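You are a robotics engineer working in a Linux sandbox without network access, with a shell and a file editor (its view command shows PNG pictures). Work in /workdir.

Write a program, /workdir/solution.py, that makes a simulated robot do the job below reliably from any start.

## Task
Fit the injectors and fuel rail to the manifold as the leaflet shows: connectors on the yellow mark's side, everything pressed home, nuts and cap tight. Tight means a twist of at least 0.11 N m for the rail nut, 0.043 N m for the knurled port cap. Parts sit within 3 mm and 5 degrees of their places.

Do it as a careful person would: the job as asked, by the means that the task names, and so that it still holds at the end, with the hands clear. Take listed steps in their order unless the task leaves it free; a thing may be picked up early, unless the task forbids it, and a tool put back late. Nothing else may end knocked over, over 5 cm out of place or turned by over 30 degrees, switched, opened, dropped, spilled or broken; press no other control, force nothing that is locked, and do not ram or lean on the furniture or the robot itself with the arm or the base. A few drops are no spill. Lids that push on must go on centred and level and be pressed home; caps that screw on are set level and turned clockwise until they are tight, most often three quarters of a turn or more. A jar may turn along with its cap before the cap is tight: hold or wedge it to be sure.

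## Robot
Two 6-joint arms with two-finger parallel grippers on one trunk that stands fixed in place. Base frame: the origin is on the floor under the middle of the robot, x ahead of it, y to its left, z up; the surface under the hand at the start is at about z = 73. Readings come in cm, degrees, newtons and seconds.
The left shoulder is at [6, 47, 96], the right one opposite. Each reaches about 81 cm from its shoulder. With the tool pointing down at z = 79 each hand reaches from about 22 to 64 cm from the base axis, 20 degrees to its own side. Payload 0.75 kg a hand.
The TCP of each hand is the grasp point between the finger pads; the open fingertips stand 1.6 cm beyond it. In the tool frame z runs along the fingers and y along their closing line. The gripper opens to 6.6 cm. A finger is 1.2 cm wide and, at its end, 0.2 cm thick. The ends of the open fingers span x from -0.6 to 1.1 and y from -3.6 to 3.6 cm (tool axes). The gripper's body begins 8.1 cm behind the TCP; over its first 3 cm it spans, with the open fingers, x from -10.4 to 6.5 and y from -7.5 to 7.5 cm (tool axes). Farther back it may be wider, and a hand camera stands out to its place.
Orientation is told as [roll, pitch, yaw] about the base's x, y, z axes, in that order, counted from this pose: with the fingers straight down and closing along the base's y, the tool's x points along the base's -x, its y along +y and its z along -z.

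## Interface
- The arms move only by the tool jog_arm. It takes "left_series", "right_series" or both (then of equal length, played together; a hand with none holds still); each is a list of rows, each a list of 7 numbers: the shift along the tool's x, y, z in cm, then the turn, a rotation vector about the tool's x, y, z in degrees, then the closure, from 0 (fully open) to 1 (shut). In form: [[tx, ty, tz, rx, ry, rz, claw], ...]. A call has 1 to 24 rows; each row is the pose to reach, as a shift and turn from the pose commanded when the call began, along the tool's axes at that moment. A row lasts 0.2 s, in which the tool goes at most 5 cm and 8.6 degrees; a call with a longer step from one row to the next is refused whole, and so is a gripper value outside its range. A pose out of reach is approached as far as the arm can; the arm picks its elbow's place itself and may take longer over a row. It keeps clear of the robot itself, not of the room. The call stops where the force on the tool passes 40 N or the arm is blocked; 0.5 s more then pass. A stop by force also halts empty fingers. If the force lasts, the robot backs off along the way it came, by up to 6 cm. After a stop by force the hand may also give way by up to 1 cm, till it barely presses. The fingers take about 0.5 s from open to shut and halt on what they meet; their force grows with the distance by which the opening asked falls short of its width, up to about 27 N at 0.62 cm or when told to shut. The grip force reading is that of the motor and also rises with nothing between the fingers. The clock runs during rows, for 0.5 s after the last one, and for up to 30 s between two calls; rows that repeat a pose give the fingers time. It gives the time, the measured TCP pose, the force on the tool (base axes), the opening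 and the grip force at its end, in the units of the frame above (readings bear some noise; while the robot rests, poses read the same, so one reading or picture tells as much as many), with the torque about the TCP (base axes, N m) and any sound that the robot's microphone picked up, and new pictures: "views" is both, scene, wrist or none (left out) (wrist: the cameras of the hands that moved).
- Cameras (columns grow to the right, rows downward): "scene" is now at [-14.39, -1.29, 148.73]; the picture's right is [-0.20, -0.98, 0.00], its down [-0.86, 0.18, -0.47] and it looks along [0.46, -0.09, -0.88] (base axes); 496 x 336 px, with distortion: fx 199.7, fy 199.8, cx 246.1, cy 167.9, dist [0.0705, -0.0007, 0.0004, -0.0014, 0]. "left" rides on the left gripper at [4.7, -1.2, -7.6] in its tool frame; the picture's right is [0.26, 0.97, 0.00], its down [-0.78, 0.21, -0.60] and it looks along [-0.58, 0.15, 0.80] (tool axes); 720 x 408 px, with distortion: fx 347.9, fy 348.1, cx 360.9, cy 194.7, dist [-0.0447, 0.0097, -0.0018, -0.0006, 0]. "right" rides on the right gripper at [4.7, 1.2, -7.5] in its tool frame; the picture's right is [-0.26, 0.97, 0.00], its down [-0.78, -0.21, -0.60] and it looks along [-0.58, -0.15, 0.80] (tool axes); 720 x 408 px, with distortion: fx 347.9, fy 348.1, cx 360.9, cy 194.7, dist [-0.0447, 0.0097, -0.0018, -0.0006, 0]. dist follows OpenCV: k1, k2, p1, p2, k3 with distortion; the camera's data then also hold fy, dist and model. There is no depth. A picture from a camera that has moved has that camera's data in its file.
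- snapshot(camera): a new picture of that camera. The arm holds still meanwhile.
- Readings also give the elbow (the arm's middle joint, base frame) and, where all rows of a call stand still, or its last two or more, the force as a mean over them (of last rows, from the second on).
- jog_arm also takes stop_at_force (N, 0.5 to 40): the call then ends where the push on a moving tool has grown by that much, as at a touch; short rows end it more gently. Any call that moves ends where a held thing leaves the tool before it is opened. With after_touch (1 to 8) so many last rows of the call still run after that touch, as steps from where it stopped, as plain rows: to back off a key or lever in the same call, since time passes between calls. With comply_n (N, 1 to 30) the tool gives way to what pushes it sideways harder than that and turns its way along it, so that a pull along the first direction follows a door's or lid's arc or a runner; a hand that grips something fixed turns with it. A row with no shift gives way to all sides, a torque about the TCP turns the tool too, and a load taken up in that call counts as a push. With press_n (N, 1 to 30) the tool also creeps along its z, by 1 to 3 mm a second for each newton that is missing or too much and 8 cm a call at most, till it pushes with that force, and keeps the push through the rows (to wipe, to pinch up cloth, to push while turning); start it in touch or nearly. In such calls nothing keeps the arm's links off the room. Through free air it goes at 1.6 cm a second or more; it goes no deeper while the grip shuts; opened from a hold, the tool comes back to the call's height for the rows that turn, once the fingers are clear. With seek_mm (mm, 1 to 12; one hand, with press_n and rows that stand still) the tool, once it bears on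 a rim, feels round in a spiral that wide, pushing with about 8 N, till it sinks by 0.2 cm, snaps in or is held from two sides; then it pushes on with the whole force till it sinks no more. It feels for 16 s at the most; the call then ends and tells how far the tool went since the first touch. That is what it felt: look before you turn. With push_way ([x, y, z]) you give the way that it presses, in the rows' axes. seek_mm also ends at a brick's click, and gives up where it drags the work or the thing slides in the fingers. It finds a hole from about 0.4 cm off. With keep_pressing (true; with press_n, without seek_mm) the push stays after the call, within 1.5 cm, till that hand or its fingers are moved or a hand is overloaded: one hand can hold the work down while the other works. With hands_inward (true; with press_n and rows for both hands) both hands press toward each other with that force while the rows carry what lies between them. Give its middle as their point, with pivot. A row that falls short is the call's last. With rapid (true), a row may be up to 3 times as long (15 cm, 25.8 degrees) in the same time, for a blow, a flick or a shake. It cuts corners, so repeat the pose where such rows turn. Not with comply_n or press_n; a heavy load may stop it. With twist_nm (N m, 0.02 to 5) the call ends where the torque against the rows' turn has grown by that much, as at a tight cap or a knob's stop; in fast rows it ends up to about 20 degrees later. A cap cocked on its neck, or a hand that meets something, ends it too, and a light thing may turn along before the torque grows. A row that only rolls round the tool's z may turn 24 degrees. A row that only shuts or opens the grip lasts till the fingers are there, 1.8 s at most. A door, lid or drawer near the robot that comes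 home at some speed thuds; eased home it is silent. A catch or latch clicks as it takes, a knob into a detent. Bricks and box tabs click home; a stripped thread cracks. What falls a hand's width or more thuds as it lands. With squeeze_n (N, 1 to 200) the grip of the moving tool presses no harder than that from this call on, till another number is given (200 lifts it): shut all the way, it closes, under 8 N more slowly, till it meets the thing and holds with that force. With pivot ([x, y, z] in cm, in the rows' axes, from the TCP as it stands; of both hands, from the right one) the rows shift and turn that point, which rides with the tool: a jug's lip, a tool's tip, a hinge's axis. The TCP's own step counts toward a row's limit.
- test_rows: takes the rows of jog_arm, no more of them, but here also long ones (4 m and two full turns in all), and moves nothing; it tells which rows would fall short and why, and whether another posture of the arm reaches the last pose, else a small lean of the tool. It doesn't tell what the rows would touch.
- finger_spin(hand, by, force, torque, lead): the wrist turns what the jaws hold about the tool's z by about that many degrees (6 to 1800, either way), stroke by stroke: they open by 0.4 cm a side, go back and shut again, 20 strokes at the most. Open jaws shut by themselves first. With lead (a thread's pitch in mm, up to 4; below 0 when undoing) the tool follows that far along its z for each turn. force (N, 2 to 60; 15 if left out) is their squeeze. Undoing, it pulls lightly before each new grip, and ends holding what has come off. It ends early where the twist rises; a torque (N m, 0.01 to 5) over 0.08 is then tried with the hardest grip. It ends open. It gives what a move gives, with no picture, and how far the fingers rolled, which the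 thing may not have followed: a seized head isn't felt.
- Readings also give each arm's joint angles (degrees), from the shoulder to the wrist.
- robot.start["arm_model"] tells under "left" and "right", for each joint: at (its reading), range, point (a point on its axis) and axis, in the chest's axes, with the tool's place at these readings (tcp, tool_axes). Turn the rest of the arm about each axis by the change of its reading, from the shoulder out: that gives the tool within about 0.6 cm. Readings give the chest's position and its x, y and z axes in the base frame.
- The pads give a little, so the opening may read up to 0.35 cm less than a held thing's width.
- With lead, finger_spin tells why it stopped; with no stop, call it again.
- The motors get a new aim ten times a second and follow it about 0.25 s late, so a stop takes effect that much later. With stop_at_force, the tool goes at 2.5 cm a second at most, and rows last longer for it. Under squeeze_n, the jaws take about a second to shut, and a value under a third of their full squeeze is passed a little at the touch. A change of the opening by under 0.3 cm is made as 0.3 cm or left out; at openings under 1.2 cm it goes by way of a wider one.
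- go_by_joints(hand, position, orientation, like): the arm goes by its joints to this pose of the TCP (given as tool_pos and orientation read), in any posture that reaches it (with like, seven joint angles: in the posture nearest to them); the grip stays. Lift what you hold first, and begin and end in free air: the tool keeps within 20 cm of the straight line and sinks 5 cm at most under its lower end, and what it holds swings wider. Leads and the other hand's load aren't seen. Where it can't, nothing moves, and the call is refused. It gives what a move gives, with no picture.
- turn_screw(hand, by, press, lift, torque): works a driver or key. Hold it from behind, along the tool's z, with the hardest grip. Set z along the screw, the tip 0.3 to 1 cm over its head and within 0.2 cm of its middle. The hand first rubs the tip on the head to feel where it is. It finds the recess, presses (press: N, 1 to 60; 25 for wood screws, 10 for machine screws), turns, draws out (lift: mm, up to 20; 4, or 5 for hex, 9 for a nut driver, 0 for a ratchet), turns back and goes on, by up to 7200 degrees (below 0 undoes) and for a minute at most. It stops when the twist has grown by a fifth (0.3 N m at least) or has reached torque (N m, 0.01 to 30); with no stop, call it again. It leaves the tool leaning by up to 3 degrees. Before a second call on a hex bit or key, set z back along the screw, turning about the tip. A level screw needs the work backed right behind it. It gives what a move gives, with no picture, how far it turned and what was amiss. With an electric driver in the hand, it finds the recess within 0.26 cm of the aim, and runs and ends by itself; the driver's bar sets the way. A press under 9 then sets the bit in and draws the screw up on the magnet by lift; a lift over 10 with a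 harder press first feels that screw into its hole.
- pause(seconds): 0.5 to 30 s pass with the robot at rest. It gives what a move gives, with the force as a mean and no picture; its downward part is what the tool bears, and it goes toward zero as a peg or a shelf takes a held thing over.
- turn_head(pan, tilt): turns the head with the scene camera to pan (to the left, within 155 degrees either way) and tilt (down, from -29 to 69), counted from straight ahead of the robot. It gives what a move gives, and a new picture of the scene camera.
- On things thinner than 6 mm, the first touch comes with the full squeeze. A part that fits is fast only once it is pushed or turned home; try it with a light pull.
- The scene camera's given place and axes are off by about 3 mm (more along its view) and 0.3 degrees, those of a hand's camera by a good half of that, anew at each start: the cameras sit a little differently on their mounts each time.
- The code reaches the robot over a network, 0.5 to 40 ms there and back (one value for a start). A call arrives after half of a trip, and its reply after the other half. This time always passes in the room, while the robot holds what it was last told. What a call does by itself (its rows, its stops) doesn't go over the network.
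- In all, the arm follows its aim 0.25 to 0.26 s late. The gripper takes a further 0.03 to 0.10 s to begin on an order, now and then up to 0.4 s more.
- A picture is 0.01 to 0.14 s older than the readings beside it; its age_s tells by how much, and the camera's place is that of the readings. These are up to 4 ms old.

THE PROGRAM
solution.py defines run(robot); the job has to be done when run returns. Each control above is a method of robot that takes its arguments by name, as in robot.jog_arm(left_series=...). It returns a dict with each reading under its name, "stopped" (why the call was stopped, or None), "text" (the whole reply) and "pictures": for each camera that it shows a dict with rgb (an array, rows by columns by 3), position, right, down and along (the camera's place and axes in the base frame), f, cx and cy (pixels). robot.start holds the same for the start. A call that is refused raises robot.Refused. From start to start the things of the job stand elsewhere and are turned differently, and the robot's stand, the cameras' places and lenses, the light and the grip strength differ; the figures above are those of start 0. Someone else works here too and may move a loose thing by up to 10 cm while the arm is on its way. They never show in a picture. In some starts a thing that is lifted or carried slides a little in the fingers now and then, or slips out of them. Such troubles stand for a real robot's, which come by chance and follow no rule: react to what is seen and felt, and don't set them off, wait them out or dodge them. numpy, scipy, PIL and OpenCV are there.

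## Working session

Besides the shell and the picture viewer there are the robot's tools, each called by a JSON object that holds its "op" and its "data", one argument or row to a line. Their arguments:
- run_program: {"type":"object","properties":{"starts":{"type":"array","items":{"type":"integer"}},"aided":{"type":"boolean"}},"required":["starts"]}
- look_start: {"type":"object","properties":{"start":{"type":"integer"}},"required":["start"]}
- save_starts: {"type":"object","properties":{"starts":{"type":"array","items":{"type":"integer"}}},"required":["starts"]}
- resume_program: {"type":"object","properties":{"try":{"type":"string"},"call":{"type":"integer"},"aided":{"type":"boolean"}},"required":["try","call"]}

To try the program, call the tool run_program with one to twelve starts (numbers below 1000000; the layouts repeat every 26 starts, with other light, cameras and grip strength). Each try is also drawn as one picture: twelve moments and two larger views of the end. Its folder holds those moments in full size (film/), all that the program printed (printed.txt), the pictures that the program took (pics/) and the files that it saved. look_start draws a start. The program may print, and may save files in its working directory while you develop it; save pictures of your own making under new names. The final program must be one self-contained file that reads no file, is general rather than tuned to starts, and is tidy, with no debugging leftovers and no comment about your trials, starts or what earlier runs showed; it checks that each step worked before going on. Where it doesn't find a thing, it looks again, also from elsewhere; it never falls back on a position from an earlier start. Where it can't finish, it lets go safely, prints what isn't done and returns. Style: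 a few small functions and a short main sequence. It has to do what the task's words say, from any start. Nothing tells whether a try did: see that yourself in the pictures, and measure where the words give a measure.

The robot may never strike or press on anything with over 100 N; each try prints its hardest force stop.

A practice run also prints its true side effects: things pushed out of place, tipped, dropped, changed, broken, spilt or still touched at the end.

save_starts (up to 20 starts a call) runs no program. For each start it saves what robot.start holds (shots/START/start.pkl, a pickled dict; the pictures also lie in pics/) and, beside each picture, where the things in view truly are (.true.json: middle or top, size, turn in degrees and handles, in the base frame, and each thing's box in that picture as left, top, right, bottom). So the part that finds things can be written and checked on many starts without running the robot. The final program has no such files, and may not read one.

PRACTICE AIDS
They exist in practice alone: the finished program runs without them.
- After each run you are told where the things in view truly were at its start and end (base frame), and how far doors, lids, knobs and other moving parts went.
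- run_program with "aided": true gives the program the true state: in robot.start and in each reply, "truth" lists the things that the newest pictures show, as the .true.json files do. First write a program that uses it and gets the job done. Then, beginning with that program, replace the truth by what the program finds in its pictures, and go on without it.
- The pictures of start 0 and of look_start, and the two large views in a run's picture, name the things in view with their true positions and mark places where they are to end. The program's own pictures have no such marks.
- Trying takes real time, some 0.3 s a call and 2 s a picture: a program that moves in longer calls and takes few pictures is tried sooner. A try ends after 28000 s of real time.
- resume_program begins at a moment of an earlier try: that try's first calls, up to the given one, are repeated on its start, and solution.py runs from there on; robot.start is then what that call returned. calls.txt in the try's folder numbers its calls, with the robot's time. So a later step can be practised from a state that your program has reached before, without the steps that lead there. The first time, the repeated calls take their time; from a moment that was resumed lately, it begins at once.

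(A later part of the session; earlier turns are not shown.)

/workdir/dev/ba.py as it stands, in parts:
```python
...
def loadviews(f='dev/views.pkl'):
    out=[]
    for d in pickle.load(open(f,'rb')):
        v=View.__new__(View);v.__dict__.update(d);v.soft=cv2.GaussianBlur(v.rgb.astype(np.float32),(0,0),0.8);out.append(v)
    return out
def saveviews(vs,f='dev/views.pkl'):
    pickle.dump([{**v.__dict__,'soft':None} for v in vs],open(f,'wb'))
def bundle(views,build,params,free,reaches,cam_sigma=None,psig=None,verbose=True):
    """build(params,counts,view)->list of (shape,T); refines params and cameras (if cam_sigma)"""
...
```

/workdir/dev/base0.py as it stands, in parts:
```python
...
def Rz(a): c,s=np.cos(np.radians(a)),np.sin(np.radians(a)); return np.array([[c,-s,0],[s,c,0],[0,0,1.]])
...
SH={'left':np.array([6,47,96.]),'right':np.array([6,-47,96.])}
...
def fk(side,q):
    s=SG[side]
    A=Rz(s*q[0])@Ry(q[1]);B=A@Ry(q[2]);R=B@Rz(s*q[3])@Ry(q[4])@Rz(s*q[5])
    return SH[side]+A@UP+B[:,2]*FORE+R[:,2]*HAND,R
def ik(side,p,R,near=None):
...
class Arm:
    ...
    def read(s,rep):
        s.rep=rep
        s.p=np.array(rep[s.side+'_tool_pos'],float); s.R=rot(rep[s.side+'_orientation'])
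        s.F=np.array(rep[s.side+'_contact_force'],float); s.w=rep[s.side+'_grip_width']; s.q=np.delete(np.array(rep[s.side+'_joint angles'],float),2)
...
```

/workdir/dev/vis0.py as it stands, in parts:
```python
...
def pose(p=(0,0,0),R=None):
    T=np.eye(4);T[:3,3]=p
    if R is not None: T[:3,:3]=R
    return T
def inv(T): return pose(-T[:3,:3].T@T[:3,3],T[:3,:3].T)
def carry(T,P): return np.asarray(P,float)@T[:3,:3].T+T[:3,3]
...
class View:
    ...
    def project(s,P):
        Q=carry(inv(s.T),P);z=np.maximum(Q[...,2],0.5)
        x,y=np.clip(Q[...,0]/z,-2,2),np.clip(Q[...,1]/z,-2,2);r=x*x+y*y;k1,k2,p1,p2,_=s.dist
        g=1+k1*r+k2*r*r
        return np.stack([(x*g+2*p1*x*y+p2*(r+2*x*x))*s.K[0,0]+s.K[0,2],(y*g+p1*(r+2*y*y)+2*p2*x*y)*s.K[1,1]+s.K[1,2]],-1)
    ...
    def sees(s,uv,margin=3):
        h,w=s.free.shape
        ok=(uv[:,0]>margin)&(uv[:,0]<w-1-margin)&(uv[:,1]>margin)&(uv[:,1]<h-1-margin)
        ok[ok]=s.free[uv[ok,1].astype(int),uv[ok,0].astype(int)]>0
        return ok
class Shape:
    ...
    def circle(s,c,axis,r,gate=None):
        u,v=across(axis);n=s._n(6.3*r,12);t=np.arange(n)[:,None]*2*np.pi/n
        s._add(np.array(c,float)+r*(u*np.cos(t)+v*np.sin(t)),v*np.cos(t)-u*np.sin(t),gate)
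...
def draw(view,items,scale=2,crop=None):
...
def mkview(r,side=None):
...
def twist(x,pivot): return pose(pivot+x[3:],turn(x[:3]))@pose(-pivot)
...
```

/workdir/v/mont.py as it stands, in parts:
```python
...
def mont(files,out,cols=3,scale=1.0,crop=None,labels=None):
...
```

View /workdir/v/a.png

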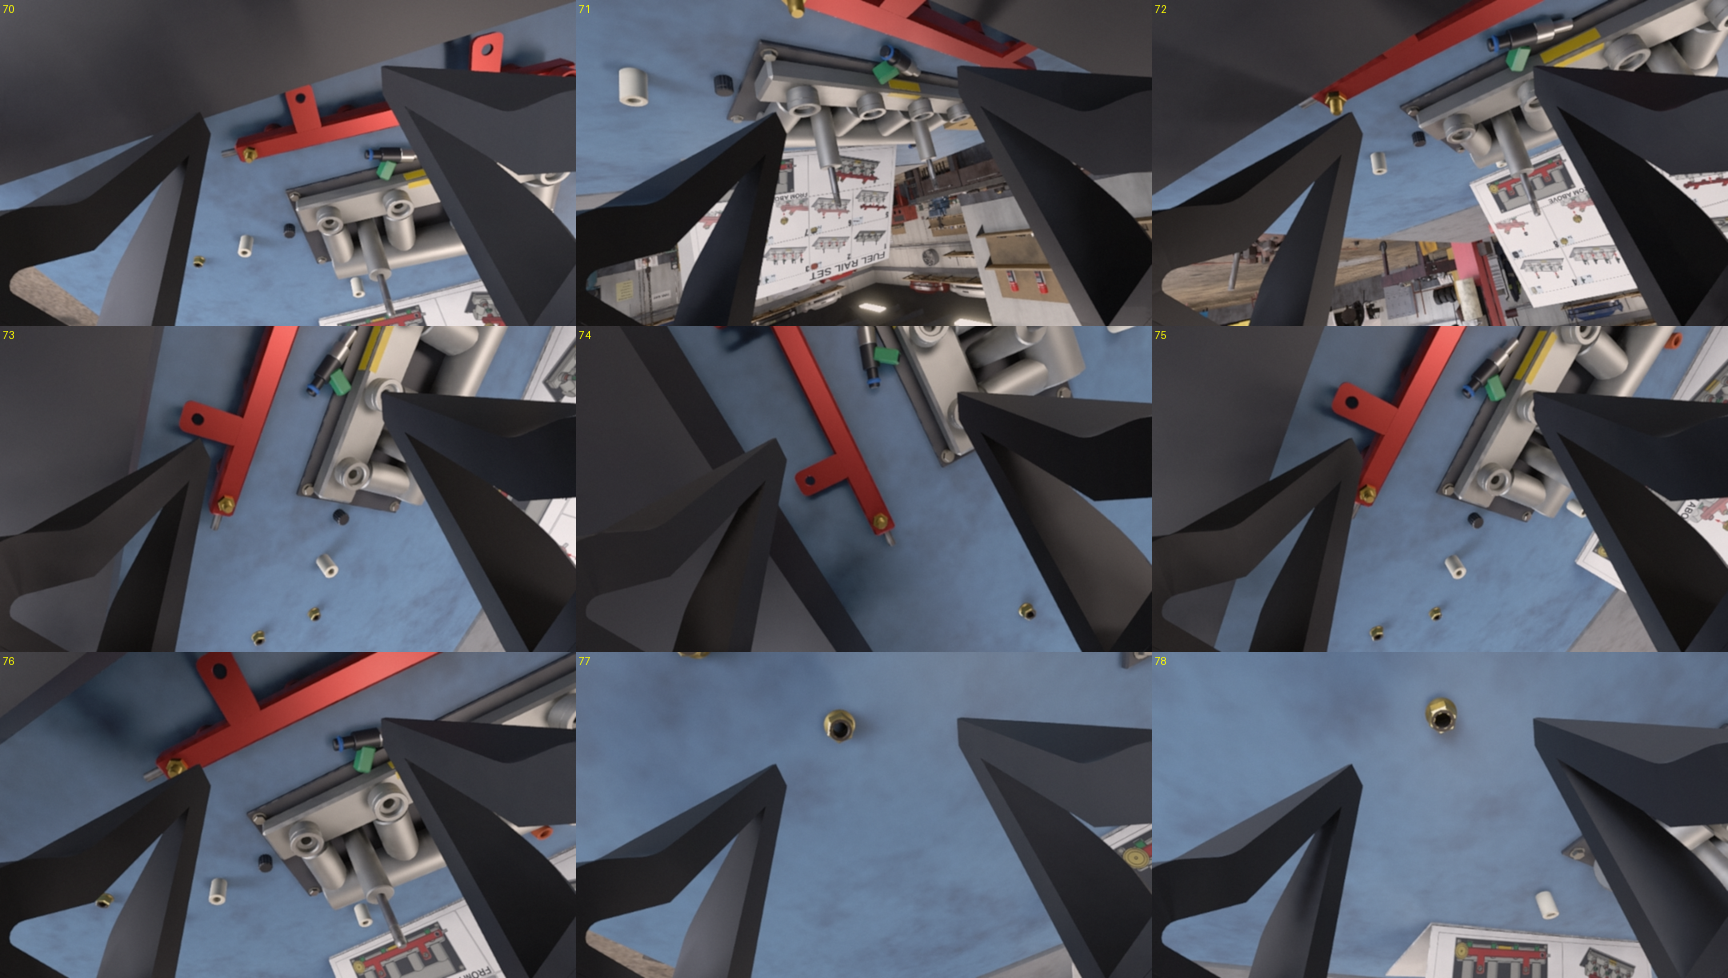

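View /workdir/v/b.png

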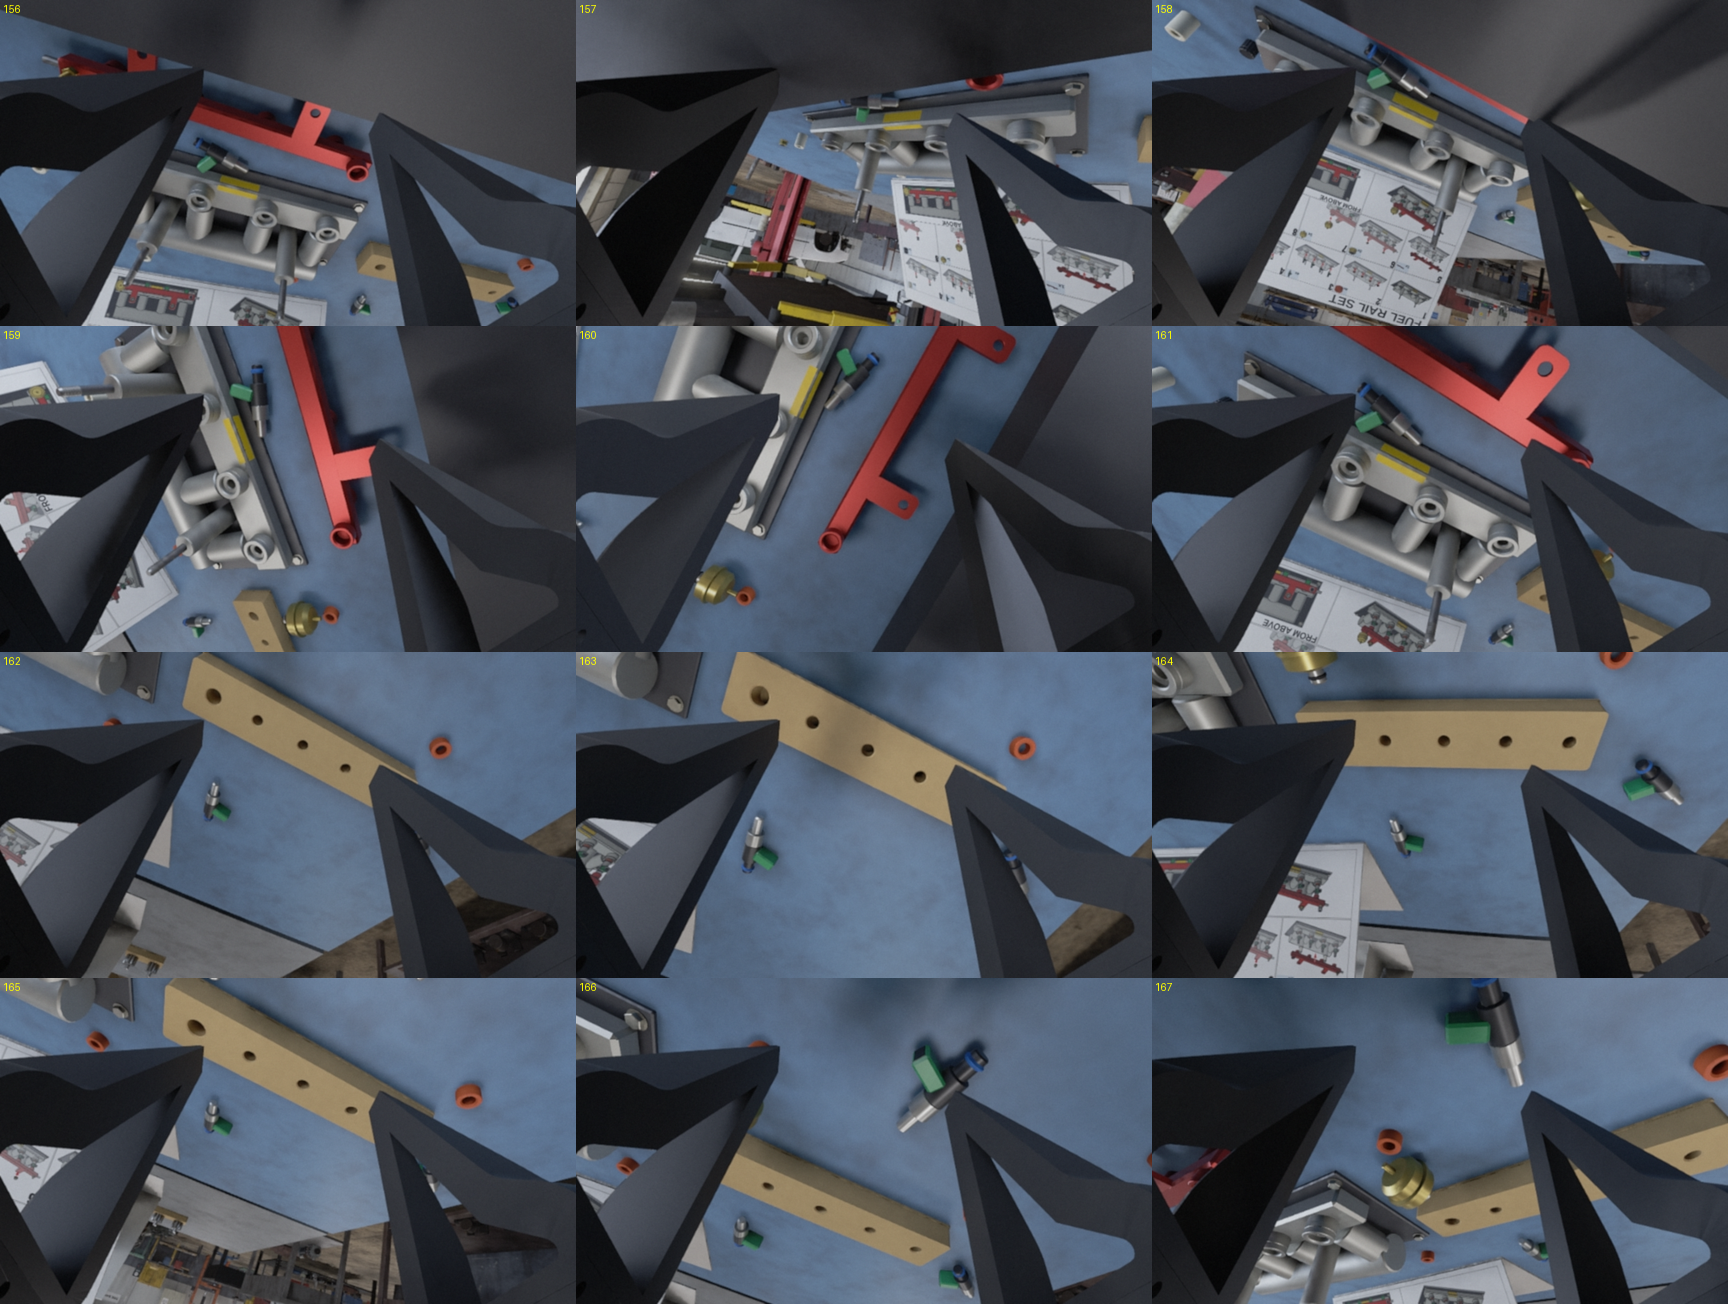

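```bash
cd /workdir && cat > dev/env.py <<'E'
exec(open('dev/base0.py').read());exec(open('dev/vis0.py').read());exec(open('dev/ba.py').read())
from scipy.optimize import least_squares
def fkT(side,q): p,R=fk(side,q);return pose(p,R)
def err(A,B): return np.r_[Rot.from_matrix(A[:3,:3]@B[:3,:3].T).as_rotvec(degrees=True),A[:3,3]-B[:3,3]]
def crop(v,P,half=40,scale=5,items=()):
    u=v.project(np.array(P,float)[None])[0]
    im=draw(v,items,scale)
    c=(u*scale).astype(int);h=half*scale
    im=cv2.copyMakeBorder(im,h,h,h,h,cv2.BORDER_CONSTANT)
    if c[0]<0 or c[1]<0 or c[0]>=720*scale or c[1]>=408*scale: return None
    return im[c[1]:c[1]+2*h,c[0]:c[0]+2*h]
E
cat > dev/t10.py <<'E'
exec(open('dev/env.py').read())
vs=loadviews('dev/views2.pkl')
print(len(vs))
allv=[]
for run in ['006_start17','006_start43']:
  L=pickle.load(open(f'runs/{run}/log.pkl','rb'))
  for side in ['right','left']:
    V=[v for v in vs if v.run==run and v.side==side and v.qual>0.5]
    for v in V: v.true=v.T@inv(v.read)@v.tool; v.qq=ik(side,v.tool[:3,3],v.tool[:3,:3],v.q)
    def model(x,qq): return twist(np.r_[x[12:15],x[15:18]],SH[side])@fkT(side,qq+x[:6])@twist(x[6:12],np.zeros(3))
    sig=[5]*6+[1,1,1,.5,.5,.5]+[1,1,1,2,2,2]
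    f=lambda x:np.r_[np.concatenate([err(v.true,model(x,v.qq))*[3,3,3,10,10,10] for v in V]),x/sig]
    s=least_squares(f,np.zeros(18),loss='soft_l1');print(run,side,len(V),s.x)
    for i,r in enumerate(L):
        if r and r.get('pictures') and r['side']==side:
            v=mkview(r);v.run=run;v.i=i
            old=[o for o in V if o.i==i]
            qq=ik(side,v.tool[:3,3],v.tool[:3,:3],v.q)
            v.T=old[0].T if old else model(s.x,qq)@inv(v.tool)@v.read
            v.qual=old[0].qual if old else 0
            allv.append(v)
saveviews(allv,'dev/views3.pkl');print(len(allv))
E
python3 dev/t10.py
cat > dev/t11.py <<'E'
exec(open('dev/env.py').read())
vs=loadviews('dev/views3.pkl')
def best(P,n,half,scale,out,cols=4):
    c=[]
    for v in vs:
        u=v.project(np.array([P],float));d=np.linalg.norm(v.T[:3,3]-P)
        if v.width>6.4 and v.sees(u,15)[0] and carry(inv(v.T),P)[2]>0: c.append((d,v))
    c.sort(key=lambda t:t[0]);c=c[:n]
    mont([crop(v,P,half,scale) for d,v in c],out,cols,labels=[f'{v.run[-2:]} {v.i} {d:.0f}' for d,v in c])
best([22.8,-18.5,76.5],12,45,5,'v/a.png')
best([25,11.5,76],12,55,4,'v/b.png')
best([35.6,23.1,75],8,75,3,'v/c.png')
E
python3 dev/t11.py
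```

```text
158
006_start17 right 29 [-1.15 -0.08 -0.21  4.03  1.47  0.91  0.07 -0.26  0.04  0.02 -0.13 -0.23  0.55  0.21 -0.04  0.52 -0.37 -0.28]
006_start17 left 27 [-0.28 -0.2  -0.01  0.76 -4.46  1.21 -0.01 -0.23 -0.05  0.06 -0.11 -0.41 -0.06  0.31  0.01 -1.4   0.06 -0.04]
006_start43 right 27 [-1.21 -0.09 -0.28  4.11  1.47  1.05  0.15 -0.19  0.04 -0.29 -0.01  0.01  0.58  0.27 -0.05  0.48 -0.38 -0.31]
006_start43 left 29 [-0.29 -0.51  0.16  0.69 -4.49  1.07 -0.15 -0.17 -0.04 -0.07  0.11 -0.15  0.12  0.55  0.01 -1.39 -0.    0.08]
200
```

View /workdir/v/a.png

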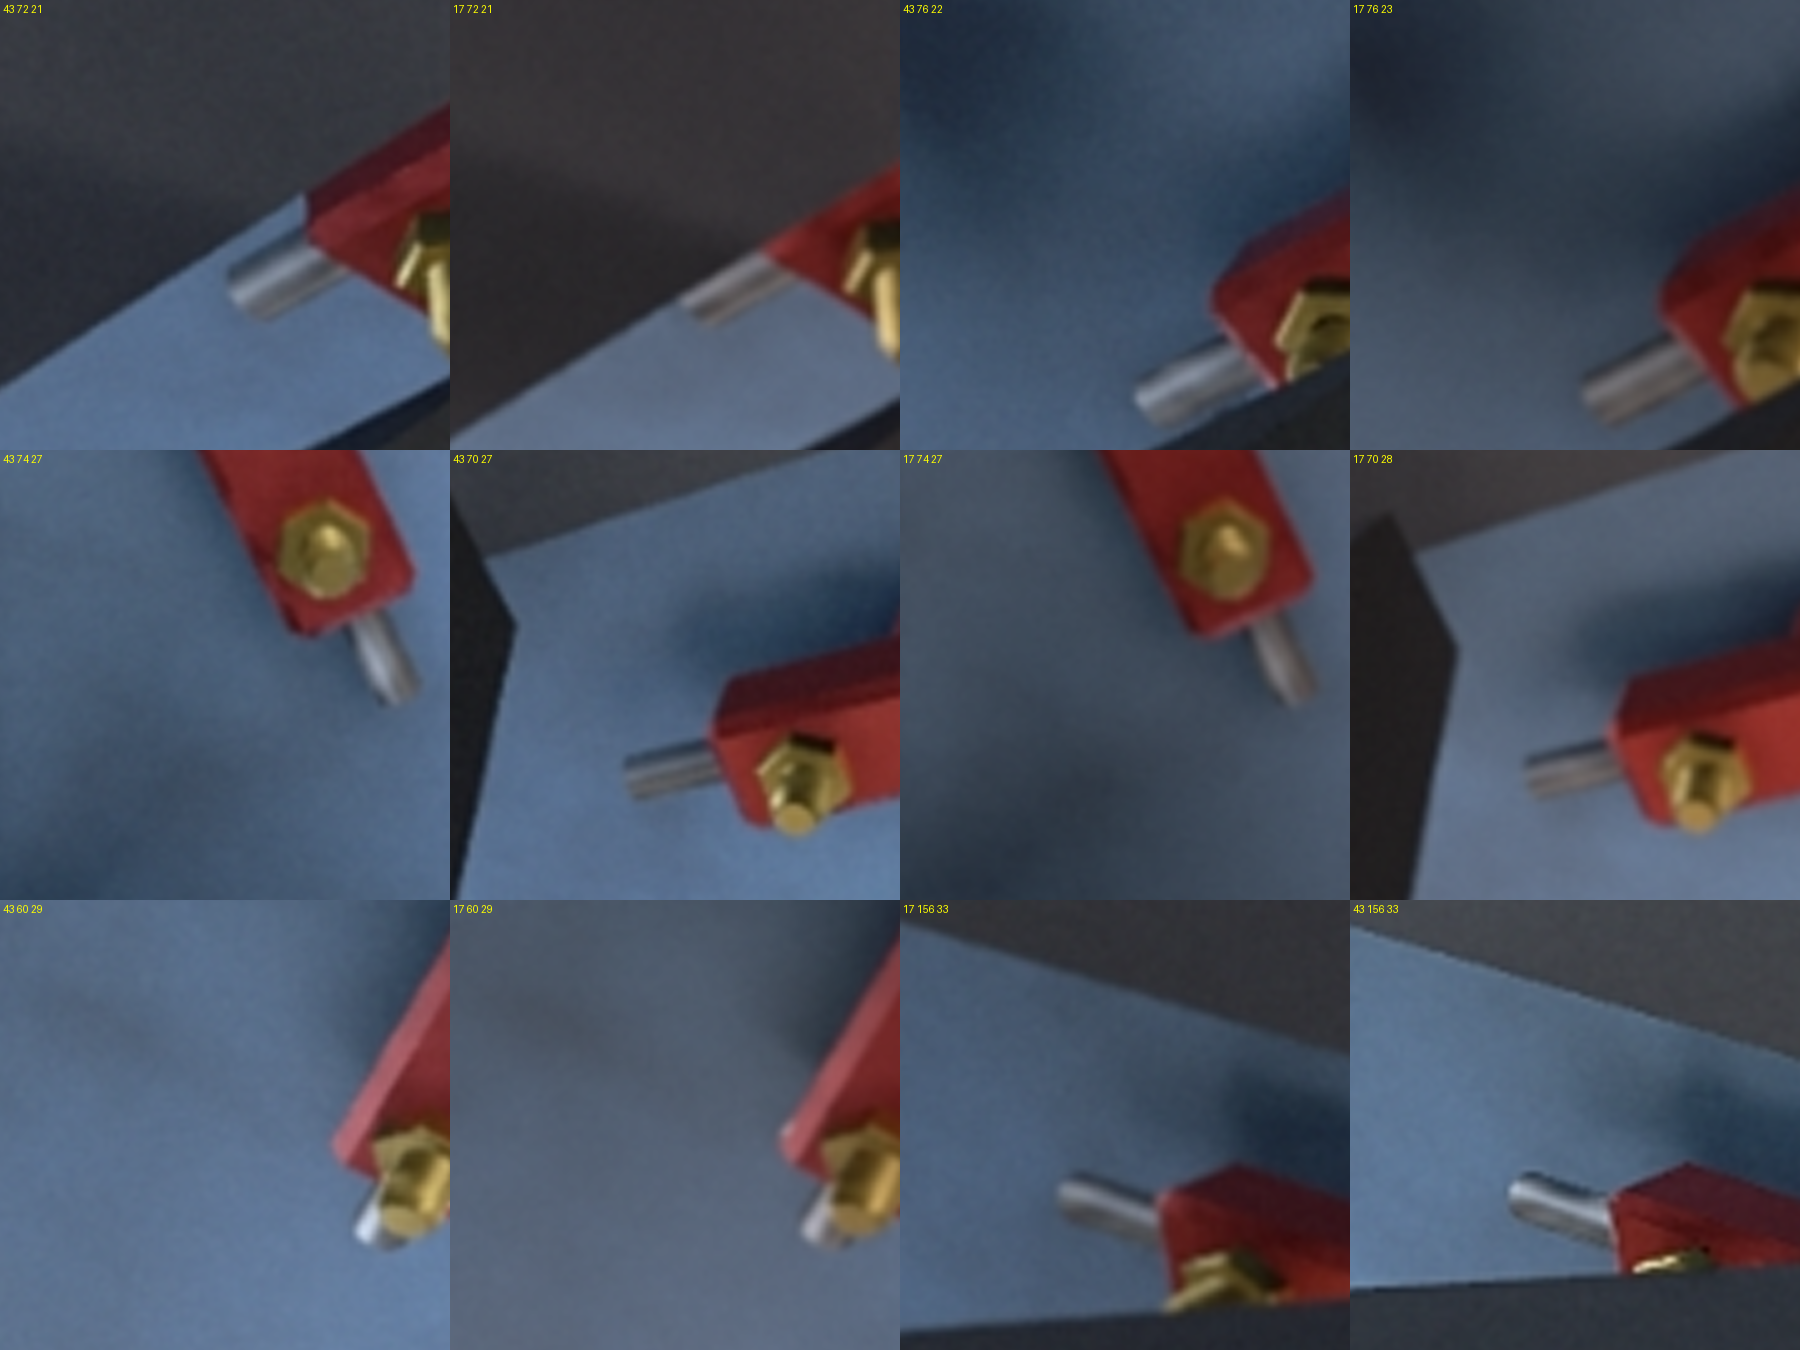

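View /workdir/v/b.png

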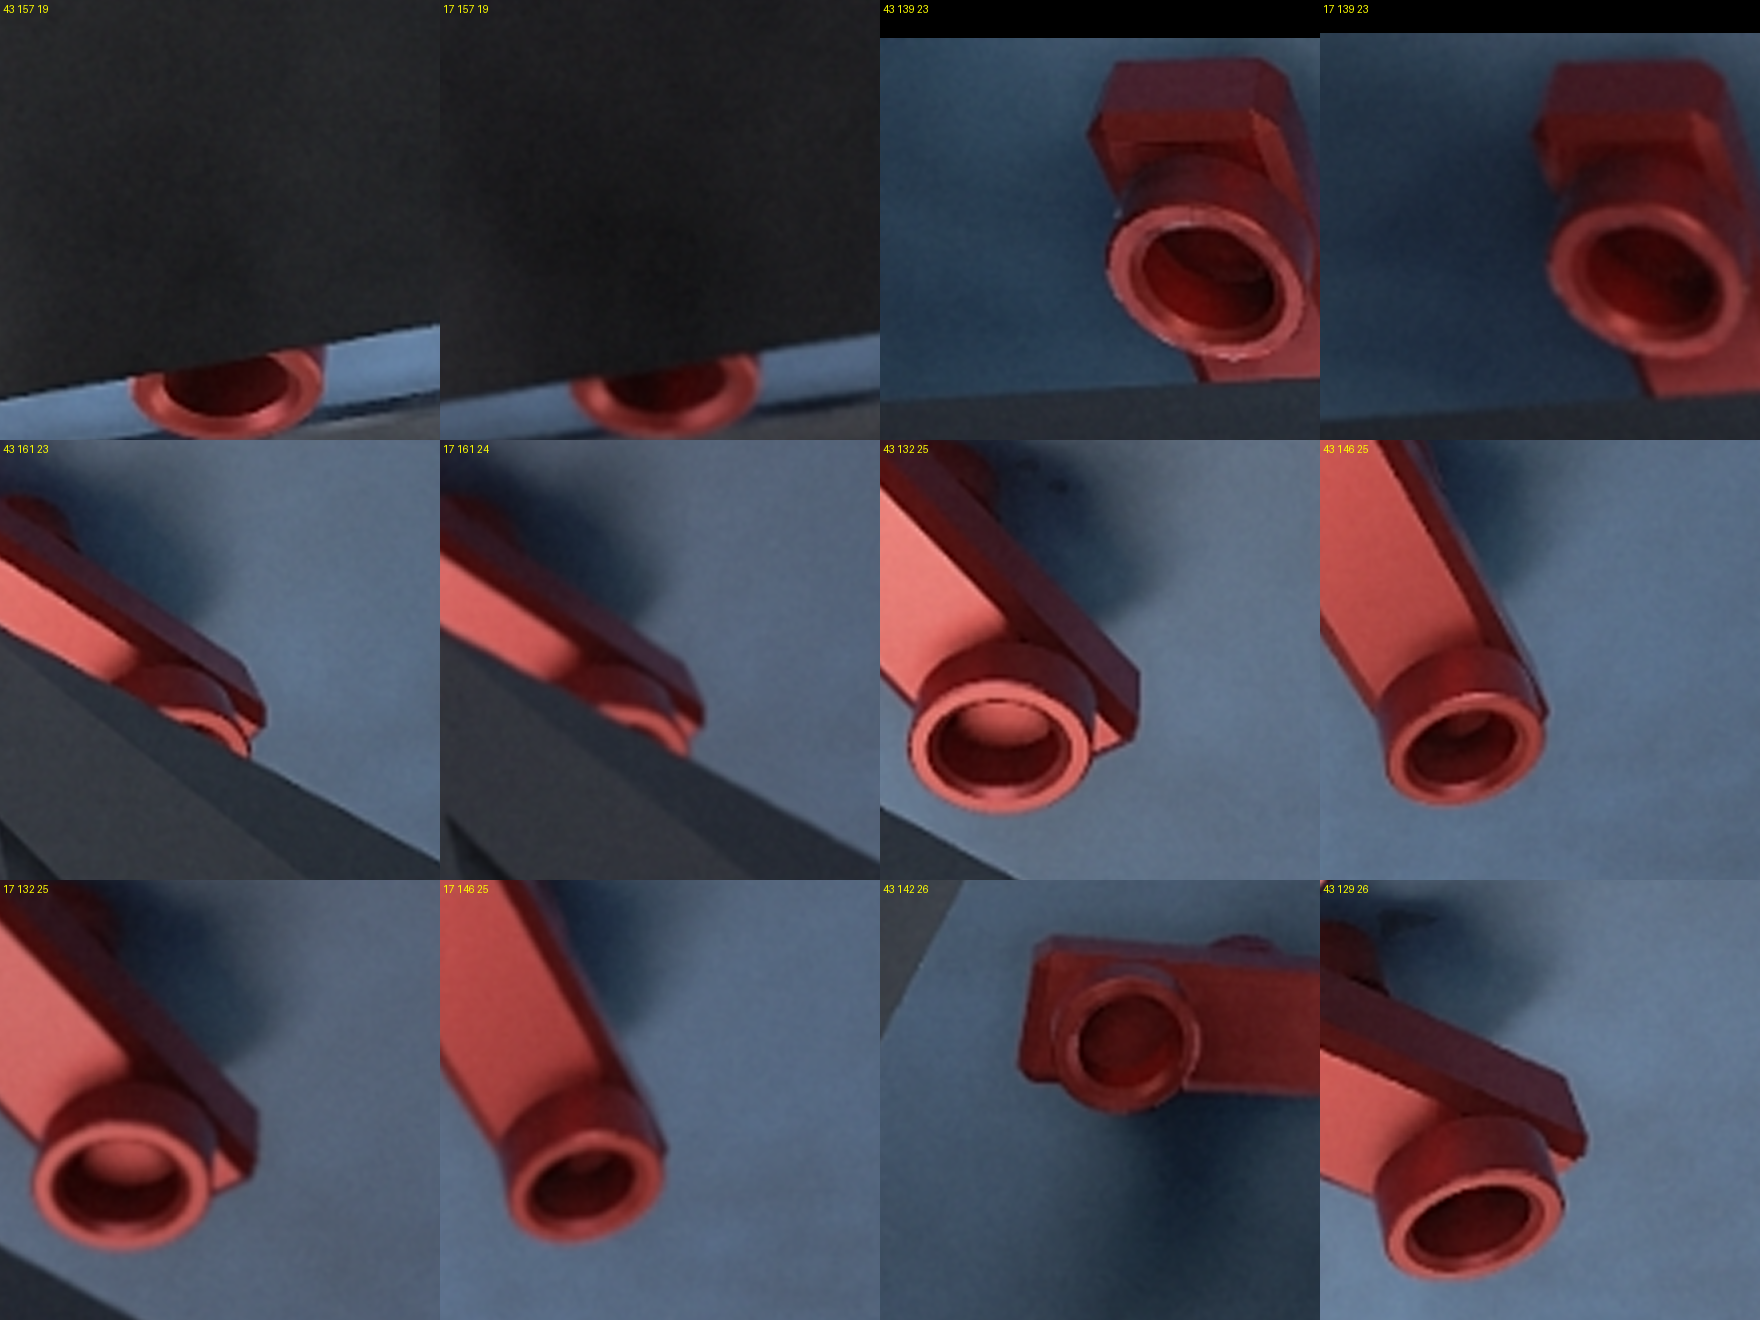

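View /workdir/v/c.png

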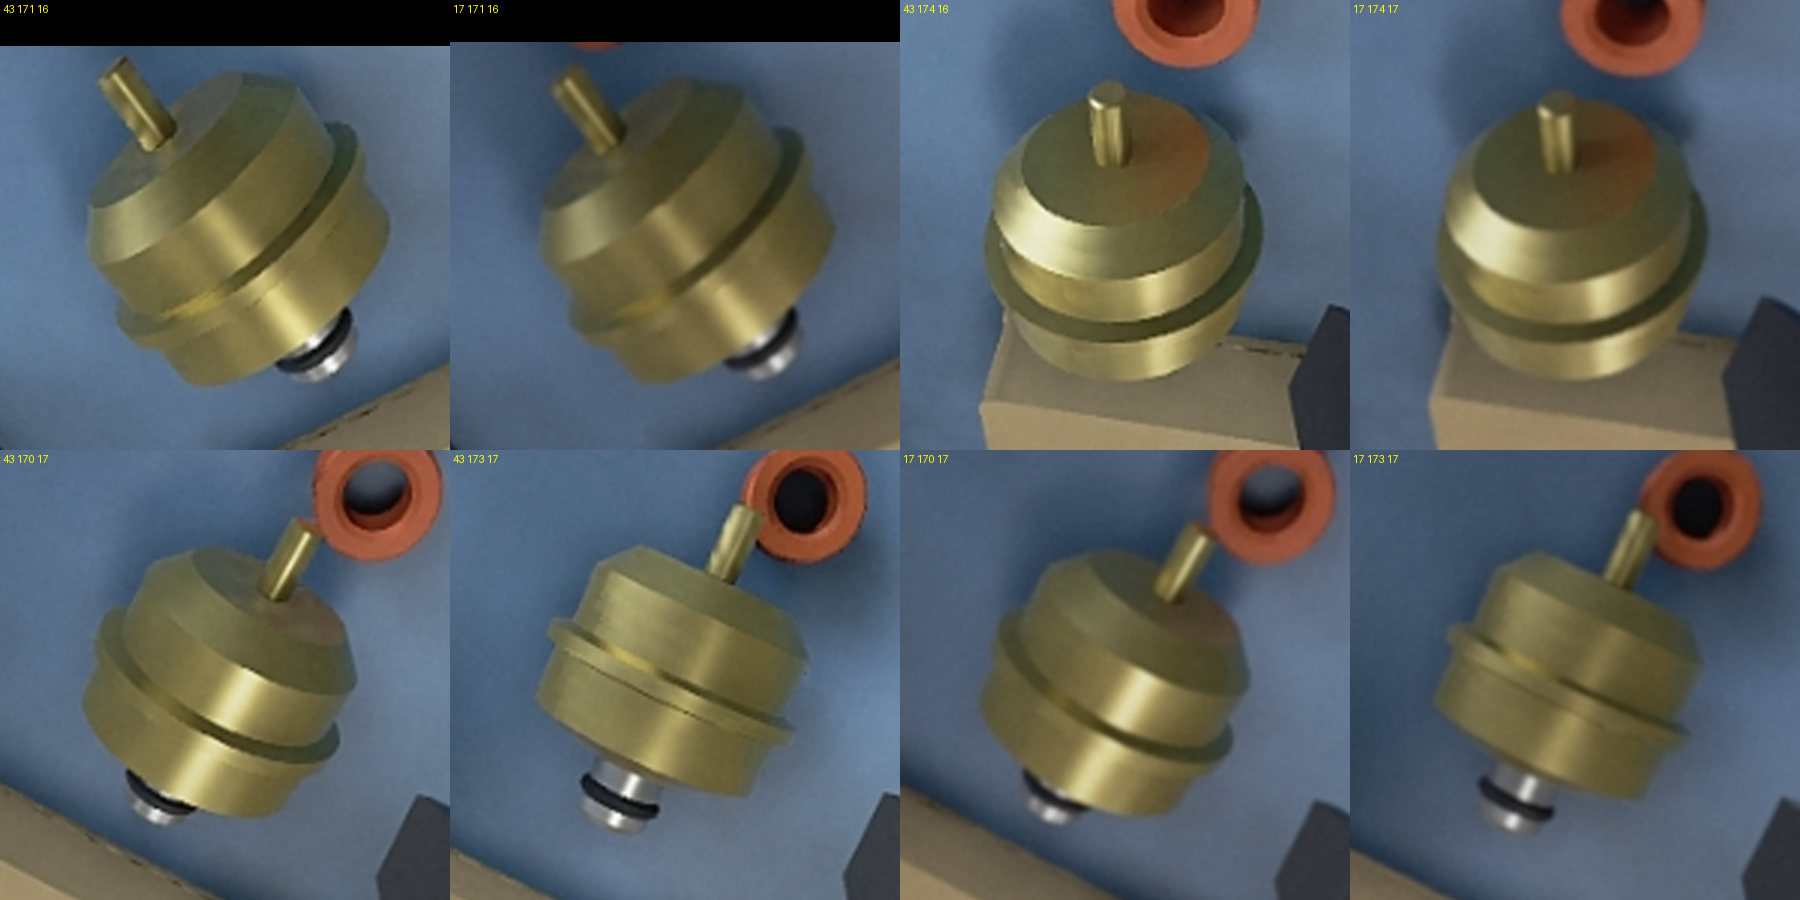

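```bash
cd /workdir && cat > dev/t12.py <<'E'
exec(open('dev/env.py').read())
vs=[v for v in loadviews('dev/views3.pkl') if v.width>6.4]
def rail(m,counts=None):
    s=Shape(0.3)
    if counts is not None: s.counts=counts
    g=type('o',(),m)
    s.box((-g.bw,-g.ya,g.z0+g.c),(g.bw,g.yb,g.z1-g.c));s.box((-g.bw+g.c,-g.ya+g.c,g.z0),(g.bw-g.c,g.yb-g.c,g.z1))
    for y in(-12,-4,4,12): s.cyl((0,y,0),(0,y,g.z0),g.rc,ends=(1,0))
    for y in(-8,8):
        s.box((g.bw-g.c,y-g.tw,g.t0),(g.tx,y+g.tw,g.t1));s.circle((g.hx,y,g.t1),Z,g.hr)
    s.cyl((0,-g.ys,g.z1),(0,-g.ys,g.zs),g.rs);s.circle((0,-g.ys,g.zs),Z,g.ri)
    s.cyl((0,g.yp,g.z1),(0,g.yp,g.zh),g.rh);s.cyl((0,g.yp,g.zh),(0,g.yp,g.zp),g.rp)
    s.cyl((0,g.yb,g.zi),(0,g.yi,g.zi),g.rin)
    return s
RP=dict(X=25.6,Y=-3.1,yaw=177,bw=1.15,ya=15.8,yb=15.8,z0=1.3,z1=3.3,c=0.25,rc=1.0,tw=1.2,t0=2.3,t1=2.7,tx=5.4,hx=4.2,hr=0.42,ys=14.4,zs=4.4,rs=1.1,ri=0.8,yp=14.4,zh=3.7,rh=0.75,zp=4.7,rp=0.42,zi=2.3,yi=17.6,rin=0.35)
def build(p,cn): return [(rail(p,cn and cn[0]),pose((p['X'],p['Y'],73),Rz(p['yaw'])))]
if __name__=='__main__':
    sel=[v for v in vs if v.i in(70,73,74,75,76,156,159,160,161,139,132,142,146,129,60,72)]
    P=bundle(sel,build,RP,['X','Y','yaw'],[14,8,5],psig=dict(yaw=3))
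    P=bundle(sel,build,P,list(P),[7,5,4,3,3,2.5],psig={**{k:.3 for k in P},'yaw':3})
    P=bundle(sel,build,P,list(P),[4,3,2.5],cam_sigma=[.15]*3+[.05]*3,psig={**{k:.3 for k in P},'yaw':3})
    pickle.dump(P,open('dev/rail.pkl','wb'))
    mont([draw(v,build(P,None),2) for v in sel if v.run[-2:]=='43' and v.i in(73,76,159,160)],'v/a.png',2,0.7)
E
time python3 dev/t12.py
```

```text
14 0.764 
8 0.68 
5 0.577 {'X': 25.67, 'Y': -3.03, 'yaw': 177.48}
7 0.715 
5 0.678 
4 0.61 
3 0.544 
3 0.55 
2.5 0.557 {'X': 25.69, 'Y': -3.02, 'yaw': 177.51, 'bw': 0.87, 'ya': 15.83, 'yb': 15.62, 'z0': 0.68, 'z1': 3.18, 'c': 0.0, 'rc': 1.09, 'tw': 1.21, 't0': 3.21, 't1': 3.21, 'tx': 5.42, 'hx': 4.2, 'hr': 0.42, 'ys': 14.33, 'zs': 4.38, 'rs': 1.08, 'ri': 0.84, 'yp': 14.33, 'zh': 3.63, 'rh': 0.68, 'zp': 4.7, 'rp': 0.3, 'zi': 2.4, 'yi': 17.55, 'rin': 0.31}
4 0.65 
3 0.604 
2.5 0.609 {'X': 25.7, 'Y': -2.98, 'yaw': 177.53, 'bw': 0.87, 'ya': 15.79, 'yb': 15.55, 'z0': 1.02, 'z1': 3.32, 'c': 0.0, 'rc': 1.03, 'tw': 1.21, 't0': 3.26, 't1': 3.26, 'tx': 5.38, 'hx': 4.2, 'hr': 0.42, 'ys': 14.26, 'zs': 4.53, 'rs': 1.07, 'ri': 0.84, 'yp': 14.28, 'zh': 3.69, 'rh': 0.68, 'zp': 4.72, 'rp': 0.31, 'zi': 2.51, 'yi': 17.46, 'rin': 0.29}
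real	0m8.810s
user	0m8.513s
sys	0m0.504s
```

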